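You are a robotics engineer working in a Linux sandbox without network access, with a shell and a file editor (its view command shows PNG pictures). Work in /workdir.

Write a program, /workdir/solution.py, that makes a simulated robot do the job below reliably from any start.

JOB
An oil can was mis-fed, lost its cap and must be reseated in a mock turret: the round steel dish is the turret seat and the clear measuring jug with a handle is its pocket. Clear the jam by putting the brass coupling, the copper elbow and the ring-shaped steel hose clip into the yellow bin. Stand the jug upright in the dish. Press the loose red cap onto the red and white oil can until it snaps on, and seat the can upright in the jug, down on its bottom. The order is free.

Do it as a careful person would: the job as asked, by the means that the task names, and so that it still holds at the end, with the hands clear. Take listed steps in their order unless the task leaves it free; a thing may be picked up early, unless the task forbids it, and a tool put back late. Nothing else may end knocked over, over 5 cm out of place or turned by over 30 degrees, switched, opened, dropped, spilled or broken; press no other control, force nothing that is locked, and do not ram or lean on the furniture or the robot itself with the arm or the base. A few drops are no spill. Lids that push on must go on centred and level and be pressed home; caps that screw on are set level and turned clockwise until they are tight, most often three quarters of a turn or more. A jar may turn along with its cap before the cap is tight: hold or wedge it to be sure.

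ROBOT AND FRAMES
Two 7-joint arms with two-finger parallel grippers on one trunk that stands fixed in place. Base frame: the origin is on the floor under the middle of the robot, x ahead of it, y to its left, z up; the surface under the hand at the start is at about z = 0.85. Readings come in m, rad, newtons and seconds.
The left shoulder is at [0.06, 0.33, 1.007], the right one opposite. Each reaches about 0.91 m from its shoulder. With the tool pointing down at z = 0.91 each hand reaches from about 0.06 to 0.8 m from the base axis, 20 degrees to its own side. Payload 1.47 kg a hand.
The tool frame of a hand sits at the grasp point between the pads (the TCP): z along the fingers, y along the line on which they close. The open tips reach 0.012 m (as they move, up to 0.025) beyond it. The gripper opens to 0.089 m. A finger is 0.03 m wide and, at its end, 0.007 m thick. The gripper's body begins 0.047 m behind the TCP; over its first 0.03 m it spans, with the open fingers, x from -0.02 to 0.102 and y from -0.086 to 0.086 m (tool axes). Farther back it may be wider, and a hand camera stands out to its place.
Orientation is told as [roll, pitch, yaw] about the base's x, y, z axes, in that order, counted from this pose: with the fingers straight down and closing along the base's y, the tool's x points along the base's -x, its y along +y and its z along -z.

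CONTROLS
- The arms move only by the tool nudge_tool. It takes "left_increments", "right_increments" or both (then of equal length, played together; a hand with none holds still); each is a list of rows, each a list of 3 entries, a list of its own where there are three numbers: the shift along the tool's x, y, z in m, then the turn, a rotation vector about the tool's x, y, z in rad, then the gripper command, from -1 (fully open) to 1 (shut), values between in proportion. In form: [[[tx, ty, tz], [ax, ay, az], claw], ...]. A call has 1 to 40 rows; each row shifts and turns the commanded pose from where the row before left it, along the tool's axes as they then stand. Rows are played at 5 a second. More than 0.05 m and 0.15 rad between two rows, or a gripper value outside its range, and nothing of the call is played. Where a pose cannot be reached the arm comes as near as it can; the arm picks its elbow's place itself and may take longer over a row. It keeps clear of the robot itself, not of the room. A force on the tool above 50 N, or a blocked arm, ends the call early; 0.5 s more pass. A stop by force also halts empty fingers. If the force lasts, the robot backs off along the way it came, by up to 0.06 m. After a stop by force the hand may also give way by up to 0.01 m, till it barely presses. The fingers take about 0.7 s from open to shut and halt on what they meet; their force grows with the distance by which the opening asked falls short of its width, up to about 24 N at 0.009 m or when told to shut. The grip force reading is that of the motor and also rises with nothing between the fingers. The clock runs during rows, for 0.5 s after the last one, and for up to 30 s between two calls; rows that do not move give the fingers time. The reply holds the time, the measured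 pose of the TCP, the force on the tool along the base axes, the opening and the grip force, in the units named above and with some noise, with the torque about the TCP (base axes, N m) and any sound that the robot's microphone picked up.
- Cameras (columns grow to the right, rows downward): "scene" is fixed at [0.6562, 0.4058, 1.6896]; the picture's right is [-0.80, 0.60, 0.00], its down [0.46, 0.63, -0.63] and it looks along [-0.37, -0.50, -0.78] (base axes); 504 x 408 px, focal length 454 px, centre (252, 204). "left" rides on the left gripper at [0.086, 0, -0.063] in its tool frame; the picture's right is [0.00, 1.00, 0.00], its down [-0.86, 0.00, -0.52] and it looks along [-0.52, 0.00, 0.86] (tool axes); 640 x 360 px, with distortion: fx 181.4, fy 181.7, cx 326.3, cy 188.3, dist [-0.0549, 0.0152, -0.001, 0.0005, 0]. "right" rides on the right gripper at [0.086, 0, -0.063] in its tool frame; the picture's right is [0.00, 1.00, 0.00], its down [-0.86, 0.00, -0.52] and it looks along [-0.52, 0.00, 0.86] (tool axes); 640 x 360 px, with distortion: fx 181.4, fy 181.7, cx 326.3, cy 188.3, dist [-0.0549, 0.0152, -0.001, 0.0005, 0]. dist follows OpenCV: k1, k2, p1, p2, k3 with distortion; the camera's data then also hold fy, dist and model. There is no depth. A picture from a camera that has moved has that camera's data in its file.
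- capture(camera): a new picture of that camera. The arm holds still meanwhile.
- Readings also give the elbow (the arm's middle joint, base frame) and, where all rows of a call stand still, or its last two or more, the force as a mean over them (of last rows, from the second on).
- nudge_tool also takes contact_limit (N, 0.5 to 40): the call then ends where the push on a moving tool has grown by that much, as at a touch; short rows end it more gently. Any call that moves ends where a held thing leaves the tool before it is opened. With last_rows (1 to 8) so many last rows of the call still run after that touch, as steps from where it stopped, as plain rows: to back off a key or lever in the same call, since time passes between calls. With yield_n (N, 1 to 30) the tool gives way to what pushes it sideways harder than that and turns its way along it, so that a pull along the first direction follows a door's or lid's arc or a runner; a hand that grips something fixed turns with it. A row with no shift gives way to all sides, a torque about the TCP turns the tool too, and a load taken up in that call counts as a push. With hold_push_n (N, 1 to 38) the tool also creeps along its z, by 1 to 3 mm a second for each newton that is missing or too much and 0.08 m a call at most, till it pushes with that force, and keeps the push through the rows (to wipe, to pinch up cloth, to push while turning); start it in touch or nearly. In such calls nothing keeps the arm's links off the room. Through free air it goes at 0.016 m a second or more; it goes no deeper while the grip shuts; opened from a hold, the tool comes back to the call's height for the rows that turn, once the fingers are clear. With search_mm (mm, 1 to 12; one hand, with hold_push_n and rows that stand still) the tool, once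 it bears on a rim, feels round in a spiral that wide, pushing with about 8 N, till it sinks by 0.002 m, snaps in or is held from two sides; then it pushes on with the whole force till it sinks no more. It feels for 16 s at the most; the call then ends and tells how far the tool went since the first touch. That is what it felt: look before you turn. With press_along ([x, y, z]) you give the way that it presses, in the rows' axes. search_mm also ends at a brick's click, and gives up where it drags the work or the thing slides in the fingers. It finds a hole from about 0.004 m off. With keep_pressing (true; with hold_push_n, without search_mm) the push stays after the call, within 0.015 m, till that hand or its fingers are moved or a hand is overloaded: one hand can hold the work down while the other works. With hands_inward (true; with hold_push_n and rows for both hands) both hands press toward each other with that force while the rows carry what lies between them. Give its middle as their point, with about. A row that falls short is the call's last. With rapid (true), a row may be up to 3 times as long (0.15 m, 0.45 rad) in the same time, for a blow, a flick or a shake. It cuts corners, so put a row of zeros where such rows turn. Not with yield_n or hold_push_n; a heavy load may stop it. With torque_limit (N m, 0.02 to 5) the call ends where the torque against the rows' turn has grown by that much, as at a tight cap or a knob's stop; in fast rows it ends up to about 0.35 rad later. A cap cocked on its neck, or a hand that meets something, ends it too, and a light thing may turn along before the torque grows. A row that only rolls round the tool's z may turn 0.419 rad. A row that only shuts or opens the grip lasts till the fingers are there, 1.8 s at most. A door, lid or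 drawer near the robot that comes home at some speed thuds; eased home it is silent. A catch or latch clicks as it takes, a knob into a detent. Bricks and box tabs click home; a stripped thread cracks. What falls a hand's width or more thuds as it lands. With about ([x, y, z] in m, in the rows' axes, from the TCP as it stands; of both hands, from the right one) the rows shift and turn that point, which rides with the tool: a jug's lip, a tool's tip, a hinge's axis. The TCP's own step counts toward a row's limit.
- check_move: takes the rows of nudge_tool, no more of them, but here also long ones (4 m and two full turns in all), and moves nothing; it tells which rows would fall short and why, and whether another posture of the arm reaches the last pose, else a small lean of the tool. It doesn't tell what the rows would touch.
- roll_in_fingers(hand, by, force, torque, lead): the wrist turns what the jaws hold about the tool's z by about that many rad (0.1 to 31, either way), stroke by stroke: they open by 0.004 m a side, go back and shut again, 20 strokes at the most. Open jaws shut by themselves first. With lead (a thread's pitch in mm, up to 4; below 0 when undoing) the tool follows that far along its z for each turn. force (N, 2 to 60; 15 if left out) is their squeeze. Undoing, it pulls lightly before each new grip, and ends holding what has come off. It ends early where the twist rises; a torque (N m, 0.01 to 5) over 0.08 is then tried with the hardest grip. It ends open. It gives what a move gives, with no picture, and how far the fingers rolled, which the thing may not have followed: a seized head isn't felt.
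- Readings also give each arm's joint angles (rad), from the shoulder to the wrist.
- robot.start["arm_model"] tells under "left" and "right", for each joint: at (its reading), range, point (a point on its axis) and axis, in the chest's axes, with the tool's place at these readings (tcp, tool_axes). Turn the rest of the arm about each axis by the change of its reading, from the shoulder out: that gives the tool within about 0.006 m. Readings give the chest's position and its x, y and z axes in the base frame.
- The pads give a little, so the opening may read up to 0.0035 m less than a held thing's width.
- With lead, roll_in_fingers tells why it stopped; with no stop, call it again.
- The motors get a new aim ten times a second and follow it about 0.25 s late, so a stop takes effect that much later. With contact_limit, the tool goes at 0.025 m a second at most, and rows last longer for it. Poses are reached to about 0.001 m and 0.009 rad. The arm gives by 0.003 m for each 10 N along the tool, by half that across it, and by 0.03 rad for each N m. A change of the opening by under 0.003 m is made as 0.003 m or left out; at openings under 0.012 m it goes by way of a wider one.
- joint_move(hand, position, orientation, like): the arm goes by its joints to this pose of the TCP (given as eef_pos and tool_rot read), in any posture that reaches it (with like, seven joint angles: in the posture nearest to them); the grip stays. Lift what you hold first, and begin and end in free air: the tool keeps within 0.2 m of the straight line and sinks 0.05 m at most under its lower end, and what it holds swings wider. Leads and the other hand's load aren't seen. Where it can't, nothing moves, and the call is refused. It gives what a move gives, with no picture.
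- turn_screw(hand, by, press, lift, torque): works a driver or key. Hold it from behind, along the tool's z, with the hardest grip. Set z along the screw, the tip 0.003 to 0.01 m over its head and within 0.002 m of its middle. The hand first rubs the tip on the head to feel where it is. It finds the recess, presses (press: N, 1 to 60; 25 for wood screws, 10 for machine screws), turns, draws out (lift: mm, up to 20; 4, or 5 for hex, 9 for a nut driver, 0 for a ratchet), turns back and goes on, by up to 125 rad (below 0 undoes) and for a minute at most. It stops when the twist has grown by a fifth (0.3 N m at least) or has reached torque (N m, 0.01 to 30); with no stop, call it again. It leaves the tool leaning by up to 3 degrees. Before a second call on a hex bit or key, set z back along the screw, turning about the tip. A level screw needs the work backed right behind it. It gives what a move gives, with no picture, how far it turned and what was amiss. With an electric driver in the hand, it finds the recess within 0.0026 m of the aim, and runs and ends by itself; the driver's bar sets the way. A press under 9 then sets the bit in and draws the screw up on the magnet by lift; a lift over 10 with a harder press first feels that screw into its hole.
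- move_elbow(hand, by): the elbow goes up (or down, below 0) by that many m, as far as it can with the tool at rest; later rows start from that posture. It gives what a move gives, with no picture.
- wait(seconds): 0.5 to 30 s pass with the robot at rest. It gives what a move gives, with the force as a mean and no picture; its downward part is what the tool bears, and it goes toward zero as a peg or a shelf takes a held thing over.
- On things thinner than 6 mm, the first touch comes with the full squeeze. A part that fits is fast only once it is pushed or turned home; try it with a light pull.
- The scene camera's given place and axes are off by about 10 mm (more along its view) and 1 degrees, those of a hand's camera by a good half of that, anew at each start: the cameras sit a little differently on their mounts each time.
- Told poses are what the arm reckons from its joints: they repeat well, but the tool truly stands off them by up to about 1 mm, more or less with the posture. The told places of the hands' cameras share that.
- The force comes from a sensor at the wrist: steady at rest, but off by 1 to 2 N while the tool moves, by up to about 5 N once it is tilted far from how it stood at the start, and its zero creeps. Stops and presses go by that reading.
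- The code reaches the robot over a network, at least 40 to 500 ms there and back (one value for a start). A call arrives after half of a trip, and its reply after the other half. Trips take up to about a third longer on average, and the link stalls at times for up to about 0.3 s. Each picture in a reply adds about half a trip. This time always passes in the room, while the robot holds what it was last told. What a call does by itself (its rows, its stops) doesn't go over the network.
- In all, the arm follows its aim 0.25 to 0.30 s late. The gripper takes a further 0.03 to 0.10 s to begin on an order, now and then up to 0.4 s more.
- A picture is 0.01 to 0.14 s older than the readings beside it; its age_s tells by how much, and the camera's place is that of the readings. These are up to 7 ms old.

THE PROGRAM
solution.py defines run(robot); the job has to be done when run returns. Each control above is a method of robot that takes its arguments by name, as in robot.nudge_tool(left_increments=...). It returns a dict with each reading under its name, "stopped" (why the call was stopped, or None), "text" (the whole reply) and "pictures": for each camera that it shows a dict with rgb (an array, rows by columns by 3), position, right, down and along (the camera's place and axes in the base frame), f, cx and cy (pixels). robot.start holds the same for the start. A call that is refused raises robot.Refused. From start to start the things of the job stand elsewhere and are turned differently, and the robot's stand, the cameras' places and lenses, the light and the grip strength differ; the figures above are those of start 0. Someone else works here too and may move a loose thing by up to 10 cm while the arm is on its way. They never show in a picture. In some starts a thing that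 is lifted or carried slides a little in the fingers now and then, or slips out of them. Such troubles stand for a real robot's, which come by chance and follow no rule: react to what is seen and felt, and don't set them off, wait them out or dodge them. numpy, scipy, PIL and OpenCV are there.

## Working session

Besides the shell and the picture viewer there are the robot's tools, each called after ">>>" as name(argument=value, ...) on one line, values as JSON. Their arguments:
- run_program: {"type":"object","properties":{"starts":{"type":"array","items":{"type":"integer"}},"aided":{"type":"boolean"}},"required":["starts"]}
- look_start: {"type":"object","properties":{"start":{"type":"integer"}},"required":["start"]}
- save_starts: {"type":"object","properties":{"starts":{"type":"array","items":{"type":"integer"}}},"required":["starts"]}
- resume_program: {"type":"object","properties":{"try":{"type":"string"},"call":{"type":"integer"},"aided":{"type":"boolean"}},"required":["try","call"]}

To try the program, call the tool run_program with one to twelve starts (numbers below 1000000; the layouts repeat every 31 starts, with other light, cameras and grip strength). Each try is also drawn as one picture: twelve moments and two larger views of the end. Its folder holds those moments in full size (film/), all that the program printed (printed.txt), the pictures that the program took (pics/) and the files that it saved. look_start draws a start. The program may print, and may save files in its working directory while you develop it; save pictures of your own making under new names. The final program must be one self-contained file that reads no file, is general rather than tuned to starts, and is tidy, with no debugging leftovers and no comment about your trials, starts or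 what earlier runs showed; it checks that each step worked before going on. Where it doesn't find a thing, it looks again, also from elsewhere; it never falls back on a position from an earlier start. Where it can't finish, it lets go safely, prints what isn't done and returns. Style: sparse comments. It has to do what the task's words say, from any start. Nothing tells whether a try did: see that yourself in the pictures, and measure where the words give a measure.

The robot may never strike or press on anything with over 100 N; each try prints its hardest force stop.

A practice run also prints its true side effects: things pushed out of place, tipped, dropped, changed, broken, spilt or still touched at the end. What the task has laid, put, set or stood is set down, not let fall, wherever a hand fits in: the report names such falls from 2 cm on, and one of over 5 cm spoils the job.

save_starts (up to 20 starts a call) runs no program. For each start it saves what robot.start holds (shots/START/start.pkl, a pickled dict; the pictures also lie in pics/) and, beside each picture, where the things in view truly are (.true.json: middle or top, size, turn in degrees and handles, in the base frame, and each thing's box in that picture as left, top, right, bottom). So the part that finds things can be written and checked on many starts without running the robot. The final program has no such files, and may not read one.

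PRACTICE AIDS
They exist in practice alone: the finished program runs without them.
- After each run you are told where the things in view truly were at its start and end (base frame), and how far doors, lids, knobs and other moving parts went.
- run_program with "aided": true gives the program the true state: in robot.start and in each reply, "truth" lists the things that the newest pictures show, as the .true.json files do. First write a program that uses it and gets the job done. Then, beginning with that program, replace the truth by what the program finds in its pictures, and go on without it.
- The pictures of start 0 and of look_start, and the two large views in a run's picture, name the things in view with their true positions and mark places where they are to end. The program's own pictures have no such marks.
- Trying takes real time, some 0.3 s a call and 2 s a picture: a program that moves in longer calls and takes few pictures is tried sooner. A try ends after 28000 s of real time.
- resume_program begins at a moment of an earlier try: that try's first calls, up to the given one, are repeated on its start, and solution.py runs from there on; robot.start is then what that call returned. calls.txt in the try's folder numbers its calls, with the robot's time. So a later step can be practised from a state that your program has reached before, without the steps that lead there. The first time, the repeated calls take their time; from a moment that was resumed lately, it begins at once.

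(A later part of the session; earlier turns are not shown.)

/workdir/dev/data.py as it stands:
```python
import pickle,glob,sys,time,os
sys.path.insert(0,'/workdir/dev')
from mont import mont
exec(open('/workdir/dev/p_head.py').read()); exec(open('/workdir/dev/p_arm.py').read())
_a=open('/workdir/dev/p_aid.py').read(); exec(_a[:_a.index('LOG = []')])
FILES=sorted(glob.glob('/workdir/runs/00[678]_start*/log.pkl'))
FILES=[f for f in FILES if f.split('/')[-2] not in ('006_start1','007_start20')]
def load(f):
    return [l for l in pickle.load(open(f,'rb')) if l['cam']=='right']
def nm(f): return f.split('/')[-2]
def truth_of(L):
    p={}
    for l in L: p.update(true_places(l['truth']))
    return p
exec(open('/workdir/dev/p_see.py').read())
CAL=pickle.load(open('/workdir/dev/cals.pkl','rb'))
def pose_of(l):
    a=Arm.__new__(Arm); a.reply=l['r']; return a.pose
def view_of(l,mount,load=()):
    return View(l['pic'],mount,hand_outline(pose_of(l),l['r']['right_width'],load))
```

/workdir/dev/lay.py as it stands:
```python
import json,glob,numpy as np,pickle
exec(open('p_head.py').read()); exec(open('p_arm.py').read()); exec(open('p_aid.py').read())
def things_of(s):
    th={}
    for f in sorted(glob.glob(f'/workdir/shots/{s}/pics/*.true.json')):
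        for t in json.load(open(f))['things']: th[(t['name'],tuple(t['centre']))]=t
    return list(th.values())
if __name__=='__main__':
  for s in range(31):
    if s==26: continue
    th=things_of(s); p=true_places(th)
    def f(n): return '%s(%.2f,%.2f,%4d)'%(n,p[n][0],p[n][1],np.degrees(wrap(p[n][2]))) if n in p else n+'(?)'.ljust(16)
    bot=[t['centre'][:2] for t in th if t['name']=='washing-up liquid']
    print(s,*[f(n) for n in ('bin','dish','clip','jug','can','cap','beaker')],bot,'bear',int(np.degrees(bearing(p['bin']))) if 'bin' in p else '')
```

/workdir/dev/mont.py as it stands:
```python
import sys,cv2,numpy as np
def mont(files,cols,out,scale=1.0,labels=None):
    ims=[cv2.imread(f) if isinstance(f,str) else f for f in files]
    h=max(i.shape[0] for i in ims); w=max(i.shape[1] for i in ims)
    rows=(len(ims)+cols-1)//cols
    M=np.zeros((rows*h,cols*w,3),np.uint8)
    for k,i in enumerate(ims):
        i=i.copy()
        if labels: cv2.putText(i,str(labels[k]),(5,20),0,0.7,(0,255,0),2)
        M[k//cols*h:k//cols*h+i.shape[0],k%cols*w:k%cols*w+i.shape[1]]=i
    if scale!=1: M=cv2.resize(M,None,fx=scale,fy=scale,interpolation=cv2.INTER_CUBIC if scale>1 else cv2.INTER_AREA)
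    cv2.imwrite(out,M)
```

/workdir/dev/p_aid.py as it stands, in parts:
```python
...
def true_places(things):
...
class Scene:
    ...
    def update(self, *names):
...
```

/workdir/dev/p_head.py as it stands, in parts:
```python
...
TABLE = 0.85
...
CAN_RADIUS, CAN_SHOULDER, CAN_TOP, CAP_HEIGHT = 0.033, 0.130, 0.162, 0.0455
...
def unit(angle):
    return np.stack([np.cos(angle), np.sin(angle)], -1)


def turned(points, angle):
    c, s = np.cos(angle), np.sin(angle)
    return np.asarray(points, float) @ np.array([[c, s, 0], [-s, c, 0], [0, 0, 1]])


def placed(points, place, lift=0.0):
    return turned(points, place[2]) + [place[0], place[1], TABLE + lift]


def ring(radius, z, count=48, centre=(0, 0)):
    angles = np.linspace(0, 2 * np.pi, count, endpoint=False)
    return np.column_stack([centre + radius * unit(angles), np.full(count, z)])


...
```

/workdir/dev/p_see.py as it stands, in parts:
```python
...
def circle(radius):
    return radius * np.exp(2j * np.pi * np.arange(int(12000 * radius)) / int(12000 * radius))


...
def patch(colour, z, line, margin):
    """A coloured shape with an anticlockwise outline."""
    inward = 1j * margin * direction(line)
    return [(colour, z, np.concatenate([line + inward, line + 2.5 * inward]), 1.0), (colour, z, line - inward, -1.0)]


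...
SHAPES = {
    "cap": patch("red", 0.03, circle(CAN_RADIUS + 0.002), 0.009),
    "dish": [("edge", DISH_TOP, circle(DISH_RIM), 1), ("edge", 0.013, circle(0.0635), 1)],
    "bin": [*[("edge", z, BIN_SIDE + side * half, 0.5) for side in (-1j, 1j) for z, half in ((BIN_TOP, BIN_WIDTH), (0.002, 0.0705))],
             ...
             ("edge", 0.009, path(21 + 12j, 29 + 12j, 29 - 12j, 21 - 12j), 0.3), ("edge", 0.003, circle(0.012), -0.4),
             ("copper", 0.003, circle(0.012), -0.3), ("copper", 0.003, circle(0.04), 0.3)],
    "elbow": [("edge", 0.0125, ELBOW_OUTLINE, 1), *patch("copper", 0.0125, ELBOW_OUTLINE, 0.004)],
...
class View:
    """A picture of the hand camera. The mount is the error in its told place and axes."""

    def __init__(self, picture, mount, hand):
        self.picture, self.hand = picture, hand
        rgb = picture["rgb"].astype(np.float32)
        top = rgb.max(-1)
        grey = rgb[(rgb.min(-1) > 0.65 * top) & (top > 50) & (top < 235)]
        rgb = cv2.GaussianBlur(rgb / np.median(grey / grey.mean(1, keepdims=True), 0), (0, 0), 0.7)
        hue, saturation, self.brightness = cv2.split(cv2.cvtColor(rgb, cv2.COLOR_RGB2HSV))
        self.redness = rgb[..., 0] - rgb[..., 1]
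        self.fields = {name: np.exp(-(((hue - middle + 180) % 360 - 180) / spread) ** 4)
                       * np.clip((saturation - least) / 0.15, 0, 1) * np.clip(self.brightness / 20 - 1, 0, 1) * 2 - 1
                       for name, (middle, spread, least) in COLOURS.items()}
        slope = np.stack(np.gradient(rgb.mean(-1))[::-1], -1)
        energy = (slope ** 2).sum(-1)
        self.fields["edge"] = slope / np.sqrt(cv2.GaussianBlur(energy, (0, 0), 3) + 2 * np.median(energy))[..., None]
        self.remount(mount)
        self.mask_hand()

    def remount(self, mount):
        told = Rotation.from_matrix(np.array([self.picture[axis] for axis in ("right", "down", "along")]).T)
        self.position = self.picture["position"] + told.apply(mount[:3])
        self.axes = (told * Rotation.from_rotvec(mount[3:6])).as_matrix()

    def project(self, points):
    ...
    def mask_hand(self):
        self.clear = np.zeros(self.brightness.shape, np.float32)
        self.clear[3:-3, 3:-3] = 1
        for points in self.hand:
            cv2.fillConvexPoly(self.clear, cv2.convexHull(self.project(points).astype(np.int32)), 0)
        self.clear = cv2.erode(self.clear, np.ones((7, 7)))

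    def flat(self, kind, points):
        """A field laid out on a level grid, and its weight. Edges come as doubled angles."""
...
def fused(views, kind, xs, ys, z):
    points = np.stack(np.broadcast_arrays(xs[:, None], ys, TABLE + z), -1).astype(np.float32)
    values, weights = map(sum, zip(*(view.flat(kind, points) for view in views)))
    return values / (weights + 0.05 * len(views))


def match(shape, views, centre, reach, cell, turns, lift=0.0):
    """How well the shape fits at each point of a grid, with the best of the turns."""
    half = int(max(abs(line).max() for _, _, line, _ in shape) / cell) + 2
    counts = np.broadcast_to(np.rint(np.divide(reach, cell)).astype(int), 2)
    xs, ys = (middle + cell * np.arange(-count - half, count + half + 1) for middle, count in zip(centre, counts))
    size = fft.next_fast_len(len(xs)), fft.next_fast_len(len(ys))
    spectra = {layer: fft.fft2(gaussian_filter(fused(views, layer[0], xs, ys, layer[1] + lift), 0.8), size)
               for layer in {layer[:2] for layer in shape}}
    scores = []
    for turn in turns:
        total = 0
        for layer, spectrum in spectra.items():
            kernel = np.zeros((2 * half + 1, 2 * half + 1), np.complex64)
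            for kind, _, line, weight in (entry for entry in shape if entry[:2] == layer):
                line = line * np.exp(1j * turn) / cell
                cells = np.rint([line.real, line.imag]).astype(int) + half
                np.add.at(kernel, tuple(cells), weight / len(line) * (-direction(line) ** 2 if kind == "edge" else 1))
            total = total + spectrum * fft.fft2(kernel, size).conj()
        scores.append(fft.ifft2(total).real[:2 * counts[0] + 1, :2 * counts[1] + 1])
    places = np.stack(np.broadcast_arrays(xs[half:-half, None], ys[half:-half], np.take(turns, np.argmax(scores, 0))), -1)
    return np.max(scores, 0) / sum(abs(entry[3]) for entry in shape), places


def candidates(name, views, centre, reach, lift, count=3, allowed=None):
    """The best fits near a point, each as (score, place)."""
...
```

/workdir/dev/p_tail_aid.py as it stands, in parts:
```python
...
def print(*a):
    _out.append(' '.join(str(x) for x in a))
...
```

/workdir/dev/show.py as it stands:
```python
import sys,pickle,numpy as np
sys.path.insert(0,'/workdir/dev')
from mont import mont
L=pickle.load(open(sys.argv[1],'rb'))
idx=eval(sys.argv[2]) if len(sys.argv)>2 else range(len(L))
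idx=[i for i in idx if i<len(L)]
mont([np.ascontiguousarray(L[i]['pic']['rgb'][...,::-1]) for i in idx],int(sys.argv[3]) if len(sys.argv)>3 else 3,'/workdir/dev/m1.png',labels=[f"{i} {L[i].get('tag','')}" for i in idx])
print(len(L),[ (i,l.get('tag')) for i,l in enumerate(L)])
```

View /workdir/dev/m1.png

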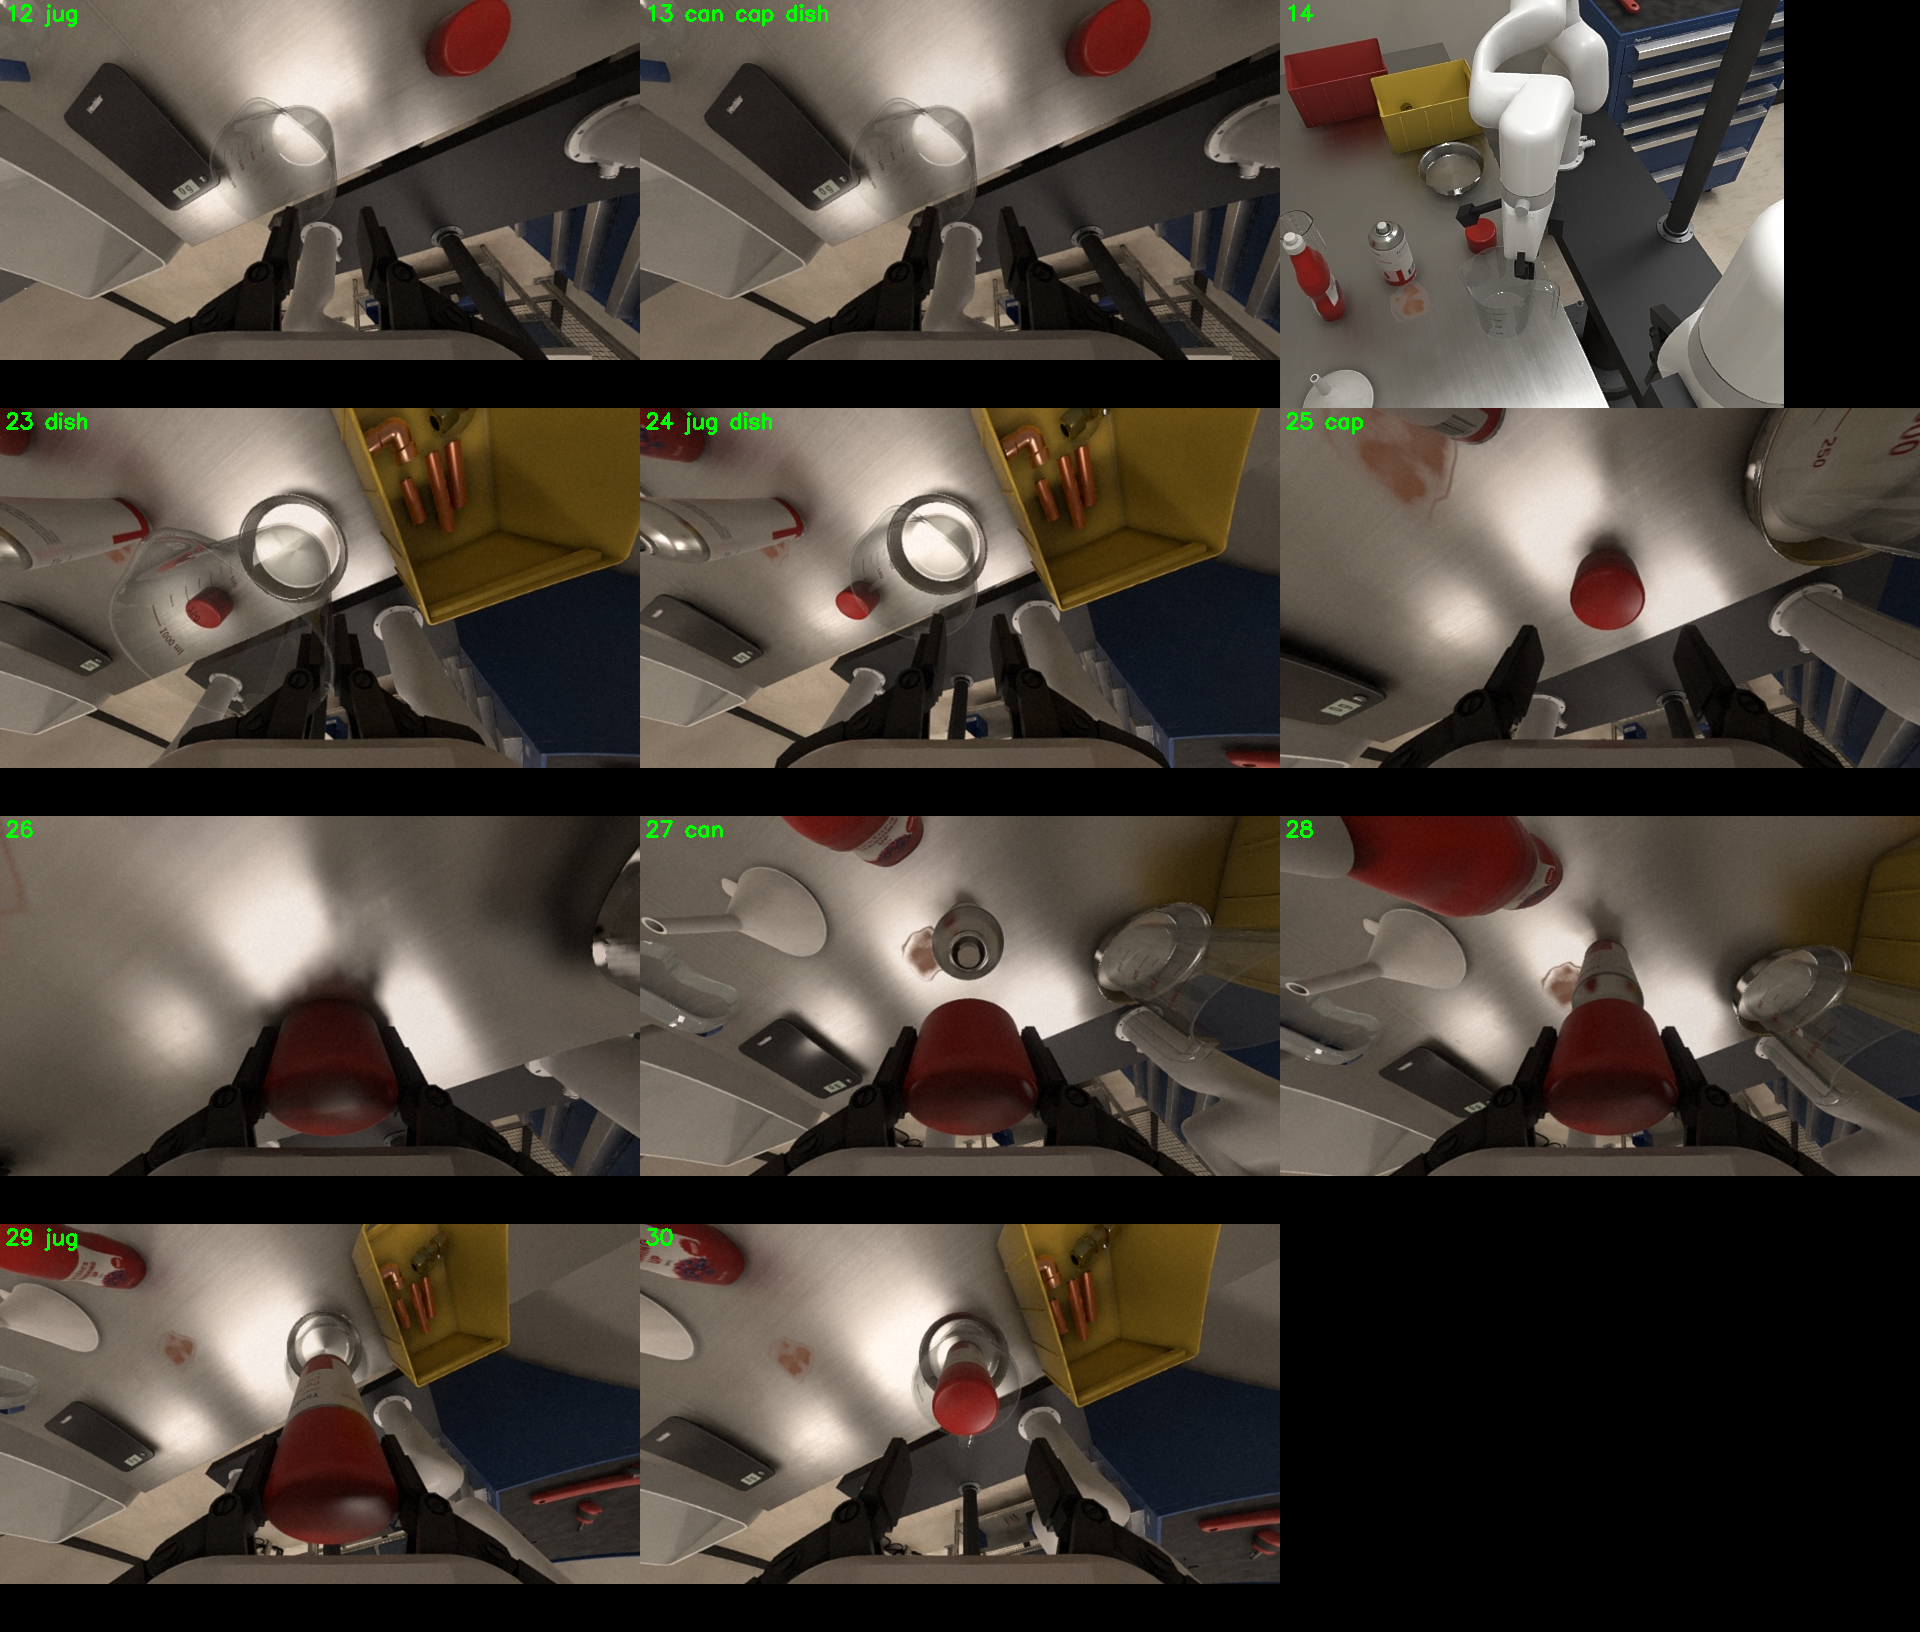

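```bash
cd /workdir/dev; cat > t7.py <<'E'
from data import *
xs=np.arange(0.2,1.0,0.005); ys=np.arange(-0.8,0.4,0.005)
ims=[]
seen={}
for f in FILES[:18:2]:
    L=load(f); V=[view_of(l,CAL[nm(f)]) for l in L[:6]]
    im=np.stack([fused(V,'red',xs,ys,z) for z in (0.06,0.11,0.16)],-1)
    im=(np.clip(im*2,0,1)*255).astype(np.uint8); im=cv2.resize(im,None,fx=2.5,fy=2.5,interpolation=cv2.INTER_NEAREST)
    for l in L[:6]:
        for t in l['truth']:
            seen[t['name']]=t
            if t['name'] in('washing-up liquid','parts bin','lab beaker') or 'funnel' in t['name']:
                cv2.circle(im,(int((t['centre'][1]+0.8)*500),int((t['centre'][0]-0.2)*500)),3,(0,255,255),-1)
    ims.append(im)
mont(ims,3,'m1.png')
for n,t in seen.items(): print(n,t['centre'],t.get('size'),t.get('yaw'))
E
python t7.py; python - <<'E'
exec(open('/workdir/dev/lay.py').read().split("if __name__")[0].replace("open('","open('/workdir/dev/"))
for s in range(31):
    if s==26: continue
    th=things_of(s); p=true_places(th)
    print(s,[(t['name'][:8],np.round(np.array(t['centre'][:2])-p['cap'][:2],2).tolist()) for t in th if any(k in t['name'] for k in('funnel','beaker','goggle','scale','rod'))]) if s%3==0 else 0
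E
```

```text
fluxed brass coupling [0.361, -0.3, 0.878] [0.052, 0.031, 0.027] -17.0
parts bin [0.61, -0.669, 0.912] [0.15, 0.235, 0.125] -90.0
copper elbow [0.378, -0.244, 0.876] [0.048, 0.048, 0.025] -17.0
hose clip [0.566, -0.289, 0.856] [0.042, 0.049, 0.012] -150.0
measuring jug [0.458, 0.155, 0.922] [0.173, 0.12, 0.145] -57.0
steel parts dish [0.37, -0.271, 0.871] [0.15, 0.146, 0.042] -17.0
penetrating oil can [0.559, -0.036, 0.931] [0.066, 0.066, 0.162] 149.0
copper pipe offcut [0.389, -0.584, 0.862] [0.095, 0.016, 0.016] 100.0
kitchen scale tare button [0.384, 0.375, 0.869] None None
kitchen scale [0.47, 0.43, 0.859] [0.17, 0.22, 0.018] -90.0
lid [0.36, -0.05, 0.873] [0.066, 0.066, 0.046] 0.0
washing-up liquid [0.67, -0.01, 0.962] [0.078, 0.05, 0.225] -90.0
lab beaker [0.748, -0.209, 0.897] [0.075, 0.071, 0.095] 0.0
funnel [0.69, 0.19, 0.912] [0.135, 0.115, 0.125] 30.0
stirring rod [0.64, 0.32, 0.853] [0.25, 0.007, 0.007] 0.0
washer [0.51, -0.641, 0.855] [0.024, 0.024, 0.003] 0.0
0 []
3 []
6 []
9 [('funnel', [0.33, 0.24])]
12 []
15 [('funnel', [0.33, 0.24])]
18 []
21 []
24 []
27 []
30 []
```

View /workdir/dev/m1.png

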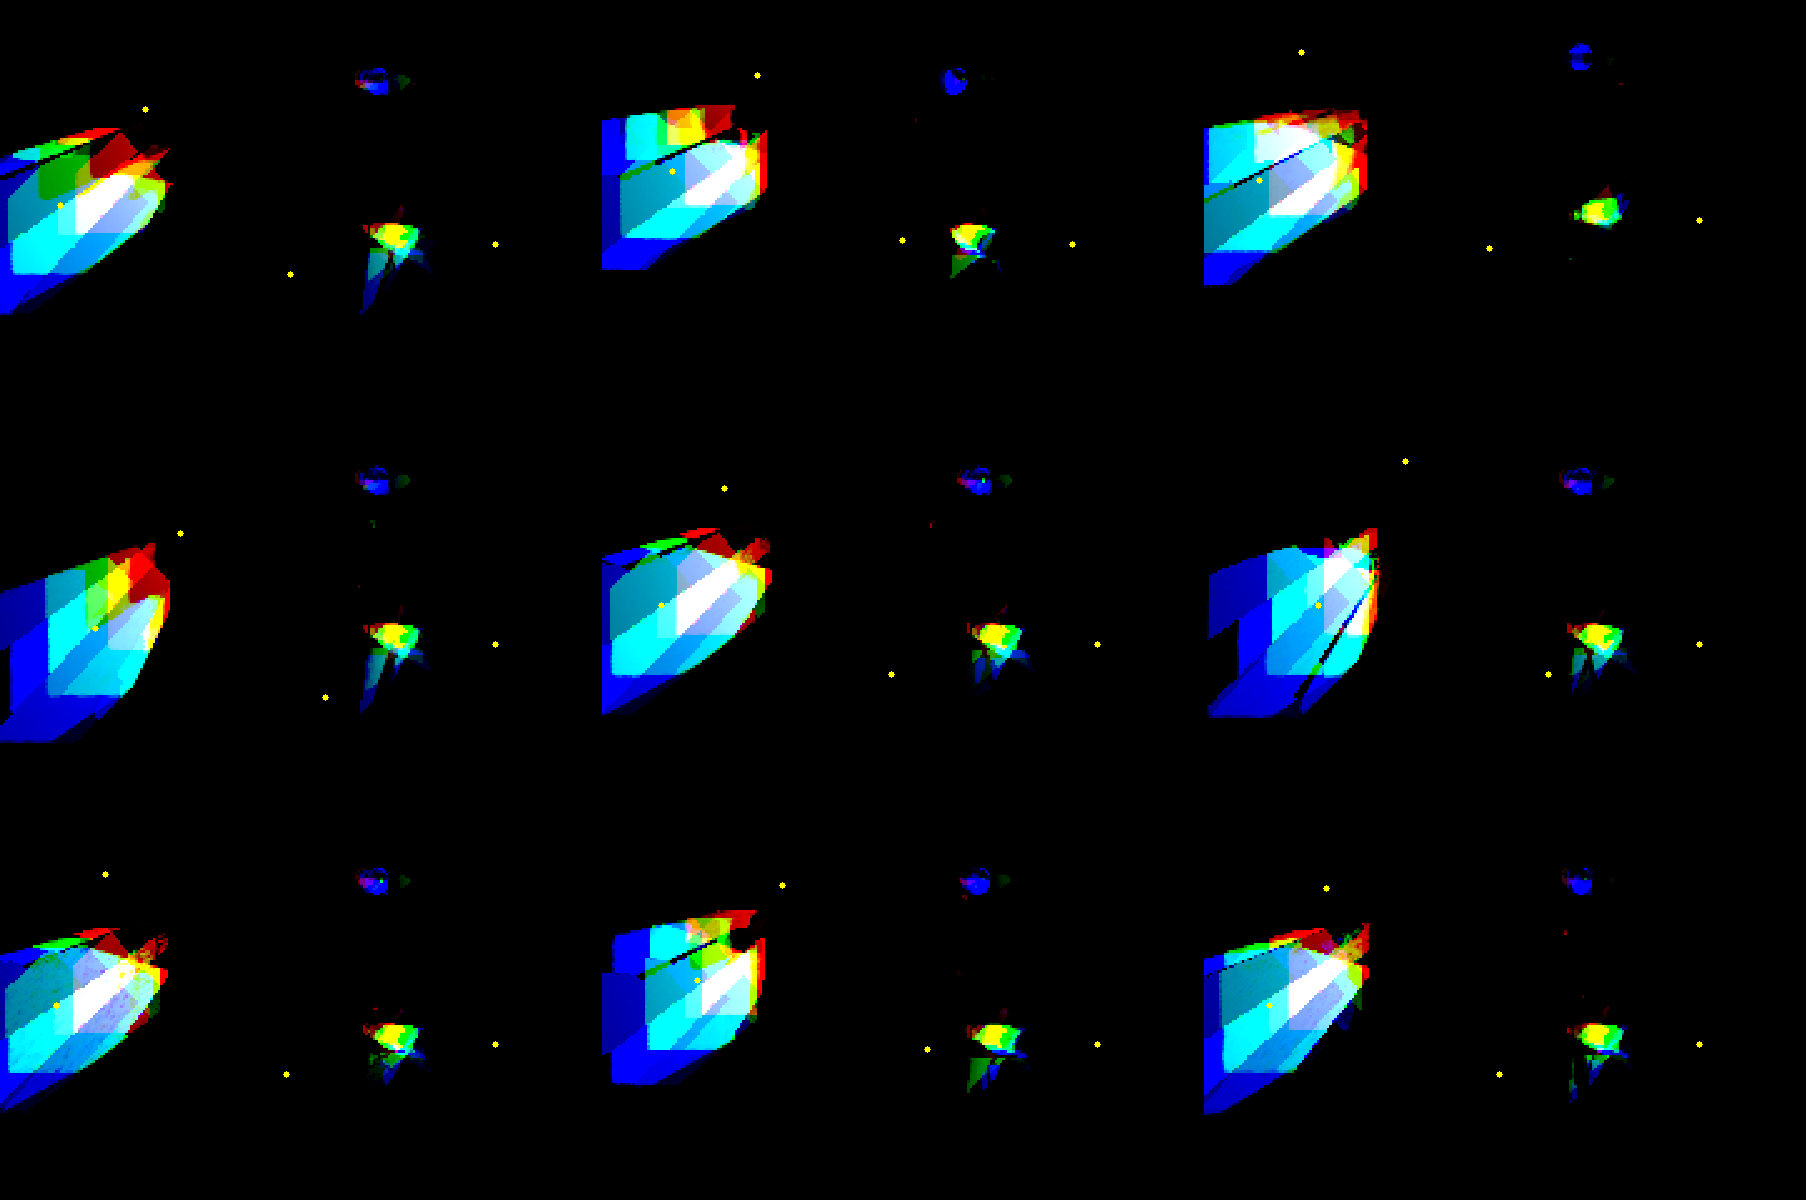

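```bash
cd /workdir/dev; cp p_see.py p_see_v1.py; python - <<'E'
s=open('p_see.py').read()
s=s.replace('''    "cap": patch("red", 0.03, circle(CAN_RADIUS + 0.002), 0.009),
''','''    "cap": patch("red", 0.032, circle(CAN_RADIUS + 0.002), 0.009),
    "bottle": patch("red", 0.13, circle(0.034), 0.011),
''')
s=s.replace('''             ("copper", 0.003, circle(0.012), -0.3), ("copper", 0.003, circle(0.04), 0.3)],''','''             ("dull", 0.003, circle(0.012), 0.4), ("dull", 0.003, circle(0.034), -0.4)],''')
s=s.replace('''        slope = np.stack''','''        self.fields["dull"] = -np.clip(saturation / 0.15 - 1, 0, 1)
        slope = np.stack''')
s=s.replace('''        self.remount(mount)
        self.mask_hand()
''','''        self.remount(mount)
''')
s=s.replace('''    def __init__(self, picture, mount, hand):
        self.picture, self.hand = picture, hand
''','''    def __init__(self, picture, mount, hand):
        self.picture, self.hand = picture, hand
        self.told = Rotation.from_matrix(np.array([picture[axis] for axis in ("right", "down", "along")]).T)
''')
s=s.replace('''        told = Rotation.from_matrix(np.array([self.picture[axis] for axis in ("right", "down", "along")]).T)
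        self.position = self.picture["position"] + told.apply(mount[:3])
        self.axes = (told * Rotation.from_rotvec(mount[3:6])).as_matrix()
''','''        self.position = self.picture["position"] + self.told.apply(mount[:3])
        self.axes = (self.told * Rotation.from_rotvec(mount[3:6])).as_matrix()
        self.bleed = mount[6]
''')
s=s.replace('''        self.remount(mount)
''','''        self.remount(mount)
        self.mask_hand()
''')
s=s.replace("The mount is the error in its told place and axes.","The mount is the error in its told place and axes, and how far colours bleed.")
s+='''

CAP_SURFACE = np.vstack([ring(CAN_RADIUS, 0, 72)] + [ring(CAN_RADIUS + 0.0045 * (np.cos(t) - 1), CAP_HEIGHT + 0.0045 * (np.sin(t) - 1), 72)
                                                     for t in np.linspace(0, np.pi / 2, 5)])
COMPASS = unit(np.radians(np.arange(0, 360, 10)))


def cap_extents(view, base):
    """How far the cap should reach in the picture, in each direction of the compass."""
    return (view.project(CAP_SURFACE + base) @ COMPASS.T).max(0) + view.bleed


def cap_edges(view, base, reach):
    """How far it does reach, and in which directions that is plain to see."""
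    pixels = view.project(CAP_SURFACE + base)
    expected = pixels[(pixels @ COMPASS.T).argmax(0)]
    steps = np.arange(-reach, reach + 0.01, 0.25)
    redness = map_coordinates(view.redness, (expected + steps[:, None, None] * COMPASS).T[::-1], order=1)
    falls = redness[:, :-4] - redness[:, 4:]
    weights = np.maximum(falls - 0.6 * falls.max(1, keepdims=True), 0) + 1e-9
    edges = expected + (weights @ steps[2:-2] / weights.sum(1))[:, None] * COMPASS
    beyond = map_coordinates(view.brightness, (edges + 3 * COMPASS).T[::-1], order=1)
    inside = ((edges > 8) & (edges < np.array(view.redness.shape[::-1]) - 8)).all(1)
    return (edges * COMPASS).sum(1), (falls.max(1) > 5) & (beyond > 45) & inside


def fit_outlines(guess, spread, sightings):
    """Fits unknowns to the cap's outline; sightings(unknowns) gives pairs of a view and the cap's base.

    Returns them with the number of edge points that agree.
    """
    unknowns = guess = np.array(guess, float)
    for reach in (14, 10, 6, 4, 4):
        edges = [cap_edges(view, base, reach) for view, base in sightings(unknowns)]

        def misfit(values):
            errors = [(cap_extents(*pair) - extents)[plain] for pair, (extents, plain) in zip(sightings(values), edges)]
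            return np.concatenate([(values - guess) / spread, *errors])
        result = least_squares(misfit, unknowns, loss="cauchy", f_scale=reach / 12, x_scale=spread)
        unknowns = result.x
    return unknowns, int((np.abs(result.fun[len(guess):]) < 0.8).sum())


def fit_cap(views, base, play=0.02):
    """Where the cap's base is; play is how far its height may be off."""
    return fit_outlines(base, np.array([0.02, 0.02, play]), lambda base: [(view, base) for view in views])


def fit_mount(groups):
    """The camera's mount, from groups of views in each of which the cap stood at one place."""
    def sightings(unknowns):
        for (views, _), place in zip(groups, unknowns[7:].reshape(-1, 2)):
            for view in views:
                view.remount(unknowns)
                yield view, np.array([*place, TABLE])
    places = np.concatenate([place[:2] for _, place in groups])
    spread = np.array([0.02] * 3 + [0.03] * 3 + [1.0] + [0.05] * len(places))
    unknowns, agreeing = fit_outlines([0, 0, 0, 0, 0, 0, -1, *places], spread, lambda values: list(sightings(values)))
    return unknowns[:7], agreeing
'''
open('p_see.py','w').write(s)
d=open('data.py').read()
d=d.replace("return View(l['pic'],mount,","return View(l['pic'],np.r_[mount,-1.1][:7],")
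open('data.py','w').write(d)
E
cat > t8.py <<'E'
from data import *
np.set_printoptions(precision=1,suppress=True,linewidth=200)
for f in FILES:
    L=load(f); t=time.time(); V=[view_of(l,np.zeros(7)) for l in L[:6]]; T=truth_of(L[:6])
    s,p=candidates('cap',V,(0.53,-0.17),(0.32,0.55),0,2)[0]
    k=[i for i,l in enumerate(L) if l['tag']=='cap'][0]
    m0,n0=fit_mount([(V,p)])
    H=view_of(L[k],m0)
    m,n=fit_mount([(V+[H],p)])
    b,nb=fit_cap([H],np.r_[p[:2],TABLE])
    out=[]
    for l in L[k+1:k+4]:
        v=view_of(l,m); P=pose_of(l)
        if not out: inhand=(np.r_[T['cap'][:2],TABLE]-P[:3])
        turn=P[3]-pose_of(L[k+1])[3]
        g=P[:3]+turned(inhand,turn)
        b2,n2=fit_cap([v],g); out.append('%s %d'%(turned(b2-g,-P[3])*1000,n2))
    print(nm(f)[9:].ljust(3),'%.2f'%s,(m0-m)[:3]*1000,'b%.2f'%m[6],n0,n,(b-np.r_[T['cap'][:2],TABLE])*1000,nb,'|',*out,'%.1fs'%(time.time()-t),flush=True)
E
python t8.py > o1.txt 2>&1 & python t2.py clip,bottle,beaker s > o2.txt 2>&1; wait; cat o1.txt o2.txt
```

```text
0   0.62 [ 0.5 -0.4  0.6] b-0.96 136 160 [-1.6  1.1 -1.3] 27 | [-7.5 -0.4 -0.6] 6 [-1.3 -0.2  0.8] 19 [-0.8 -0.6  1.2] 18 1.9s
14  0.80 [1.  2.2 0.7] b-0.90 147 168 [-0.5  0.5 -3.3] 34 | [-12.3   0.5 -13.2] 11 [ 1.  -0.6 -0.8] 19 [ 0.6 -0.8 -0.8] 19 1.9s
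2   0.67 [-1.2  0.6  0. ] b-1.11 155 173 [-2.5  0.5 -1.5] 23 | [-2.6  0.5  1. ] 7 [-1.   0.9  1.3] 21 [-0.5  0.5  0.8] 21 1.7s
1   0.72 [ 0.7 -0.1  0.2] b-0.90 133 161 [-4.5  1.7 -6.2] 23 | [-0.3  0.3  0.3] 13 [-0.1 -0.1  0.8] 23 [ 0.7  0.2 -0.4] 23 1.8s
10  0.67 [-1.5  0.7 -0.1] b-0.80 129 151 [ 1.  -1.6  0.9] 26 | [-1.  -1.8  1.1] 9 [ 2.2 -2.1  1.9] 23 [ 2.5 -1.9  1.1] 23 1.4s
12  0.78 [-3.2  5.  -0.1] b-0.94 142 172 [-0.8 -0.1 -0.7] 28 | [-0.1  1.2  1.2] 11 [0.3 1.4 2.3] 15 [-0.   0.7  1.3] 16 1.6s
3   0.62 [-0.1  1.8  1.1] b-0.82 142 172 [-1.7 -0.8 -0.8] 29 | [0.6 0.3 1.5] 7 [-0.2  1.2  0.9] 16 [-0.8  1.   1. ] 14 1.8s
4   0.68 [-3.3  4.  -0.4] b-0.84 152 185 [-0.  -1.  -0.7] 34 | [ 1.5 -5.9  1.1] 2 [0.2 0.7 1.3] 15 [0.  0.9 1.3] 14 1.4s
6   0.67 [1.  0.8 0.8] b-0.92 136 166 [-1.1  1.4 -0.4] 29 | [-3.   0.5  0.1] 7 [1.  0.9 1.6] 15 [0.3 1.  1. ] 15 1.6s
8   0.64 [-1.1  0.1  0.2] b-1.15 137 160 [ 0.1  2.5 -2.3] 21 | [-1.5  0.4 -0.4] 8 [-0.4  0.7  0.2] 20 [ 0.4  0.7 -0.4] 16 1.5s
20  0.65 [-3.7  2.8  0.8] b-1.23 129 157 [ 0.2  0.1 -0.6] 30 | [ 0.4  0.7 -0.4] 2 [1.  0.4 1. ] 13 [0.7 0.2 1. ] 13 1.5s
38  0.70 [-1.3  1.9 -0.2] b-1.11 137 160 [ 0.  -0.4  0.1] 25 | [-4.7  1.4 -0.3] 5 [0.1 1.4 1.3] 20 [-0.6  0.7  1.5] 19 1.5s
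39  0.69 [-2.1  1.4  0.3] b-1.10 142 161 [-0.4  2.5 -2.4] 24 | [-0.5 -1.9  0.4] 7 [-0.5 -2.3  0.8] 21 [-0.3 -2.2  0.2] 19 2.0s
40  0.62 [-0.5  2.5  1.2] b-0.74 158 196 [-0.6 -0.  -0.5] 36 | [1.  0.8 1.3] 12 [1.4 0.9 1. ] 14 [ 0.5  0.9 -1. ] 15 1.6s
42  0.70 [-1.  -1.   0.1] b-0.86 121 157 [ 1.  -0.8 -0.3] 36 | [-0.5  1.   0.5] 18 [0.2 1.  0.6] 15 [-0.3  1.3  1.3] 19 1.9s
44  0.71 [-0.5  1.2  0.2] b-0.76 146 170 [-0.3  1.3 -0.2] 23 | [-3.5 -0.2  0.3] 8 [-0.9  0.3  0.9] 24 [-0.6  0.2  1. ] 24 1.8s
46  0.70 [-2.  -0.3 -0.1] b-1.20 162 181 [-1.1  2.4 -1.9] 23 | [-0.2 -0.7  0.5] 2 [-2.  -1.4  0.3] 17 [-1.2 -1.5  0.4] 18 1.8s
47  0.65 [1.  2.8 1.3] b-0.94 138 167 [-0.5 -0.2 -0.5] 28 | [0. 0. 0.] 0 [0.6 1.3 1.5] 15 [0.6 1.2 1.2] 15 1.7s
48  0.75 [-2.1  2.7  0.2] b-0.83 147 176 [-1.  -1.8 -0.9] 32 | [-1.6  1.8  0.4] 10 [-1.9  2.5 -0.3] 15 [-2.1  2.6 -0.1] 17 1.7s
49  0.65 [2.  0.1 0.8] b-0.81 126 152 [-0.7  1.  -1.4] 23 | [-1.7  0.4  0.5] 8 [-0.   0.5  1.5] 23 [0.2 0.6 1. ] 23 1.9s
0   clip -0.0  0.5   6 0.43/0.35   bottle ? [ 0.67 -0.01] 0.45/0.36 beak  0.1  0.8 0.76/0.44   1.6s
14  clip 62.5 735.5  73 0.36/0.29!! bottle ? [ 0.55 -0.11] 0.34/0.28 beak -682.3 68.6 0.35/0.34!! 1.6s
2   clip 31.7 330.9  26 0.37/0.36!! bottle ? [ 0.67 -0.06] 0.53/0.44 beak  2.1  1.7 0.75/0.43   1.5s
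1   clip  1.1 -0.8   5 0.39/0.29   bottle ? [0.62 0.04] 0.52/0.47 beak  2.6  0.5 0.61/0.41   1.6s
10  clip -55.3 516.0 -21 0.27/0.26!! bottle ? [ 0.62 -0.01] 0.55/0.46 beak  4.5  0.3 0.87/0.45   1.5s
12  clip -0.1  0.1   1 0.36/0.28   bottle ? [ 0.72 -0.06] 0.43/0.37 beak  1.8 -0.5 0.59/0.42   1.2s
3   clip  0.1 -1.0   9 0.36/0.30   bottle ? [ 0.67 -0.01] 0.44/0.36 beak -0.1 -1.9 0.57/0.43   1.4s
4   clip  1.4 -0.8  18 0.36/0.29   bottle ? [ 0.72 -0.06] 0.39/0.32 beak  0.4  0.0 0.56/0.38   1.6s
6   clip -4.8 464.6  34 0.41/0.31!! bottle ? [ 0.67 -0.01] 0.50/0.37 beak  2.8  2.9 0.70/0.47   1.3s
8   clip -60.7 444.9  15 0.30/0.25!! bottle ? [ 0.67 -0.01] 0.49/0.44 beak  2.2 -0.4 0.71/0.43   1.4s
20  clip 77.4 407.5 134 0.30/0.26!! bottle ? [ 0.67 -0.01] 0.43/0.35 beak -155.0 -6.1 0.56/0.51!! 1.3s
38  clip  0.1  0.3   0 0.34/0.31   bottle ? [ 0.72 -0.06] 0.42/0.35 beak -71.3 95.9 0.44/0.44!! 1.2s
39  clip  0.4 -0.7   4 0.26/0.26   bottle ? [ 0.67 -0.01] 0.50/0.41 beak -0.3  0.7 0.56/0.38   1.2s
40  clip -0.1  0.7   6 0.49/0.28   bottle ? [ 0.67 -0.06] 0.47/0.42 beak  1.9 -1.2 0.51/0.46   1.4s
42  clip  2.5 -1.5   3 0.44/0.30   bottle ? [ 0.66 -0.01] 0.49/0.41 beak  3.0 -1.0 0.72/0.46   1.5s
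44  clip -0.3  0.7   0 0.39/0.32   bottle ? [ 0.66 -0.01] 0.52/0.41 beak -0.2  0.3 0.70/0.43   1.5s
46  clip  0.6 -0.4   9 0.40/0.27   bottle ? [ 0.67 -0.01] 0.50/0.40 beak -0.3  0.5 0.53/0.42   1.6s
47  clip -0.5 -0.7   4 0.36/0.34   bottle ? [ 0.62 -0.07] 0.53/0.46 beak  2.0  1.2 0.77/0.48   1.6s
48  clip -0.6 -0.6   0 0.37/0.30   bottle ? [ 0.72 -0.06] 0.42/0.38 beak -2.1 -1.5 0.65/0.42   1.6s
49  clip  1.6  1.7-117 0.43/0.29!! bottle ? [ 0.67 -0.01] 0.52/0.44 beak  1.8  1.5 0.60/0.45   1.6s
```

```bash
cd /workdir/dev; cat > t9.py <<'E'
from data import *
ims=[]
g=np.arange(-0.05,0.05,0.001)
def pic(m):
    return cv2.cvtColor(np.stack([np.angle(m)%(2*np.pi)*180/np.pi,0*m.real+0.6,np.clip(abs(m)*1.2,0,1)],-1).astype(np.float32),cv2.COLOR_HSV2BGR)*255
for f in [FILES[i] for i in (1,2,4,8,9,10,12)]:
    L=load(f); V=[view_of(l,CAL[nm(f)]) for l in L[:6]]; T=truth_of(L[::-1]); T.update(truth_of(L[:6]))
    pk=candidates('clip',V,(0.53,-0.17),(0.32,0.55),0)
    false=[p for s,p in pk if np.linalg.norm(p[:2]-T['clip'][:2])>0.01][0]
    for p in (T['clip'],false):
        P=placed(np.stack(np.broadcast_arrays(g[:,None],g[None,:],0.006),-1),[p[0],p[1],0]).astype(np.float32)
        W=[v.flat('dull',P)[1][...,None] for v in V]
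        ims.append((sum(w*cv2.remap(v.picture['rgb'],v.project(P),None,cv2.INTER_CUBIC)[...,::-1] for v,w in zip(V,W))/(sum(W)+1e-6)).astype(np.uint8))
        ims.append(pic(fused(V,'edge',g+p[0],g+p[1],0.009)).astype(np.uint8))
        ims.append(pic(fused(V,'edge',g+p[0],g+p[1],0.003)).astype(np.uint8))
        ims.append(np.repeat((-fused(V,'dull',g+p[0],g+p[1],0.003)*255)[...,None],3,-1).astype(np.uint8))
mont(ims,8,'m1.png',1.9)
E
python t9.py
```

```text
(no output)
```

View /workdir/dev/m1.png

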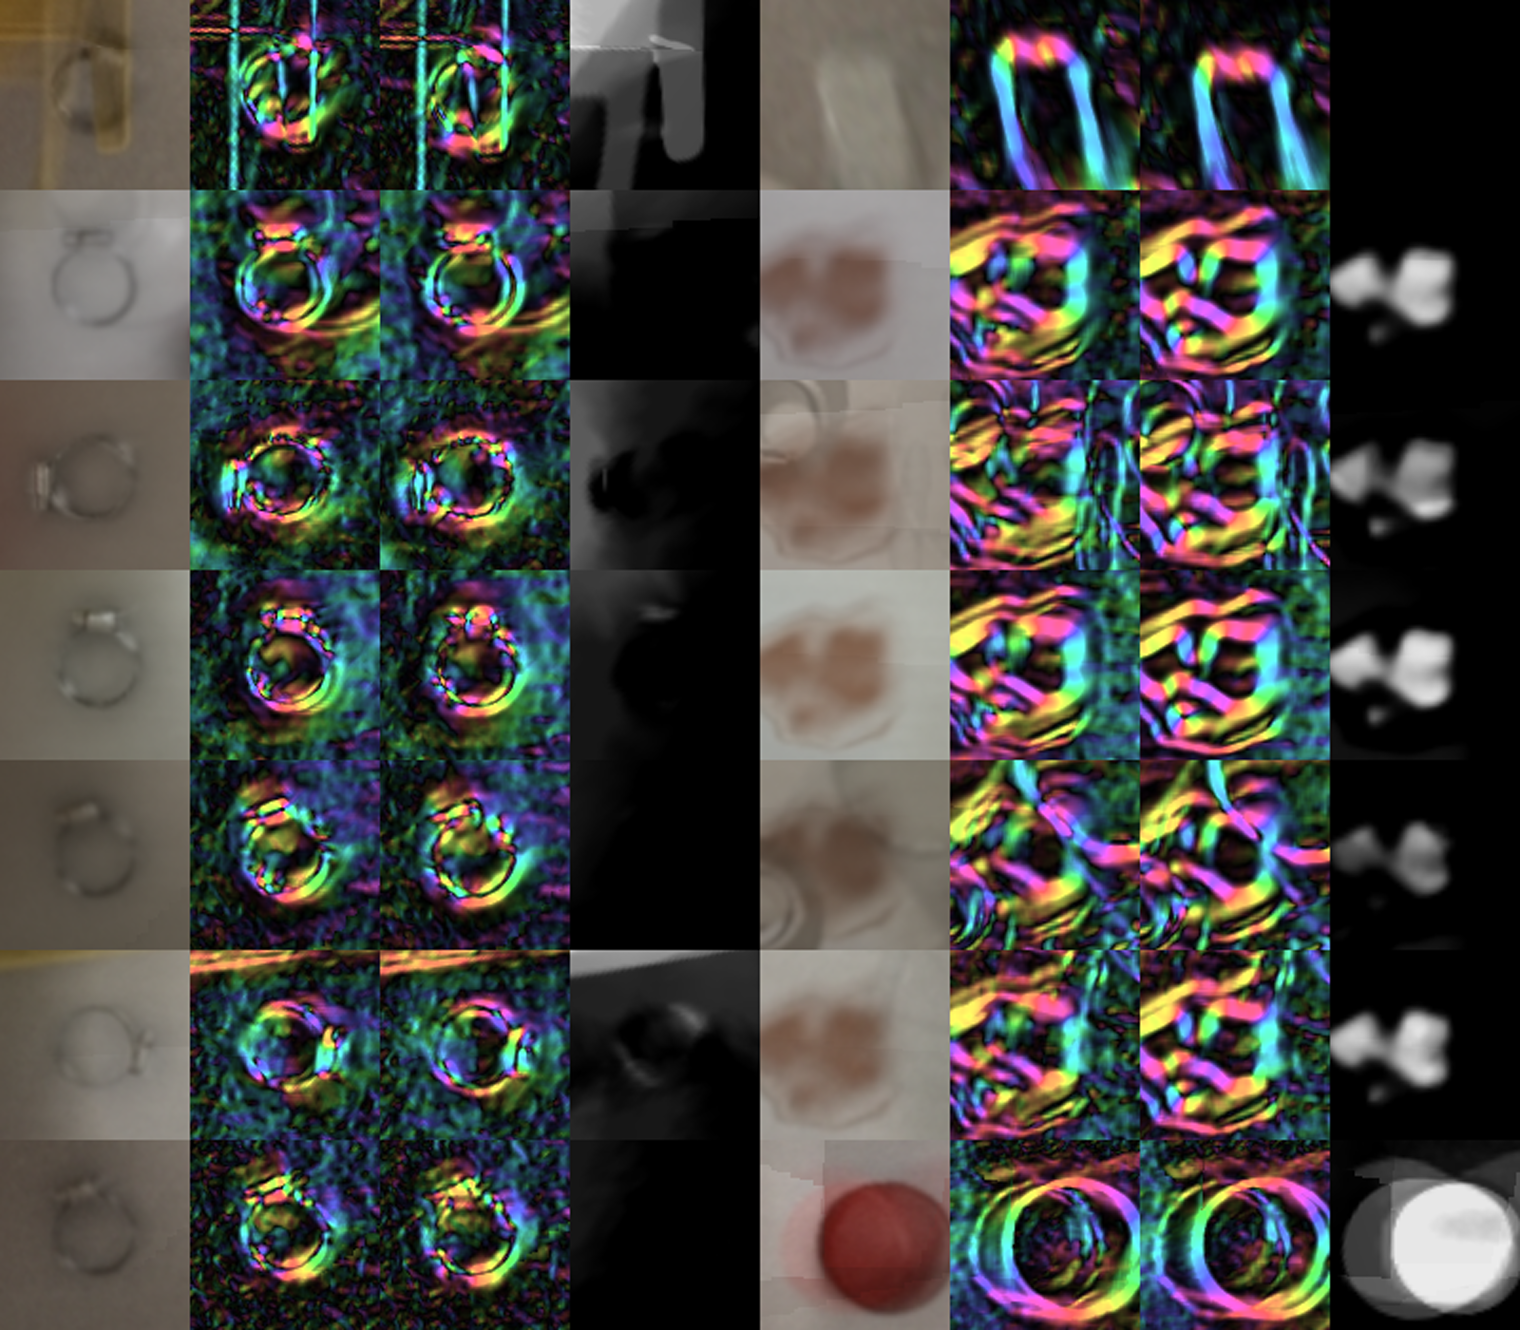

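```bash
cd /workdir/dev; python - <<'E'
s=open('p_see.py').read()
s=s.replace('''("dull", 0.003, circle(0.012), 0.4), ("dull", 0.003, circle(0.034), -0.4)],''','''("colour", 0.003, circle(0.011), -1.2), ("colour", 0.003, circle(0.034), 0.6)],''')
s=s.replace('''self.fields["dull"] = -np.clip(saturation / 0.15 - 1, 0, 1)''','''self.fields["colour"] = np.clip(saturation / 0.15 - 1, 0, 1)''')
s=s.replace("/ sum(abs(entry[3]) for entry in shape), places","/ sum(abs(entry[3]) for entry in shape if entry[0] != \"colour\"), places")
open('p_see.py','w').write(s)
E
python t2.py clip s > o1.txt & python t2.py clip h > o2.txt; wait; paste o1.txt o2.txt; python show.py ../runs/008_start20/log.pkl "[6,7,8,9]" 2 > /dev/null
```

```text
0   clip -0.0  0.5   6 0.57/0.35   1.2s	0   clip  0.3  0.9   6 0.88/0.36   0.2s
14  clip 62.5 735.5  73 0.47/0.38!! 1.1s	14  clip -0.4 -1.6   3 0.72/0.25   0.2s
2   clip  0.6  0.5   6 0.48/0.39   1.1s	2   clip -0.8  0.5   6 0.74/0.37   0.2s
1   clip  1.1 -0.8   5 0.52/0.34   1.1s	1   clip  0.0 -0.6   5 0.82/0.24   0.2s
10  clip -123.1 636.6 -21 0.34/0.33!! 1.1s	10  clip  0.3 -1.6   8 0.87/0.29   0.2s
12  clip -0.1  0.1   1 0.47/0.38   1.0s	12  clip -0.2 -0.3  50 0.70/0.33!! 0.2s
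3   clip  0.1 -1.0   9 0.47/0.32   0.9s	3   clip  0.9 -0.1   9 0.76/0.32   0.2s
4   clip  1.4 -0.8  18 0.47/0.38   0.9s	4   clip -1.1 -0.6   8 0.70/0.30   0.2s
6   clip  1.6  1.3  14 0.40/0.35   0.8s	6   clip  0.7  2.0 163 0.78/0.31!! 0.2s
8   clip -82.9 493.9 114 0.34/0.31!! 0.9s	8   clip  0.5 -1.6   4 0.80/0.23   0.2s
20  clip -83.7 221.7 124 0.35/0.33!! 1.1s	20  clip  0.9 -0.4   4 0.40/0.25   0.2s
38  clip  0.1  0.3   0 0.46/0.41   1.1s	38  clip  0.5 -0.2  10 0.85/0.27   0.2s
39  clip  0.4 -0.7   4 0.35/0.28   1.1s	39  clip  0.7 -0.2   4 0.67/0.22   0.2s
40  clip -0.1  0.7   6 0.64/0.37   1.1s	40  clip  0.4 -0.7   6 0.90/0.28   0.2s
42  clip  2.5 -1.5   3 0.58/0.33   1.1s	42  clip  0.5  0.1  13 0.79/0.36   0.2s
44  clip -0.2  0.7   0 0.50/0.29   1.1s	44  clip -1.0  0.5   9 0.95/0.37   0.2s
46  clip  0.6 -0.4   9 0.52/0.36   1.1s	46  clip  0.5  0.5   9 0.77/0.31   0.2s
47  clip -0.5 -0.7   4 0.48/0.37   1.0s	47  clip  0.3  1.3   4 0.75/0.45   0.2s
48  clip -0.6 -0.6   0 0.48/0.40   0.9s	48  clip -0.1  0.7  10 0.78/0.34   0.2s
49  clip  1.6  1.7-117 0.57/0.32!! 0.9s	49  clip  1.4  0.2-178 0.82/0.40!! 0.2s
```

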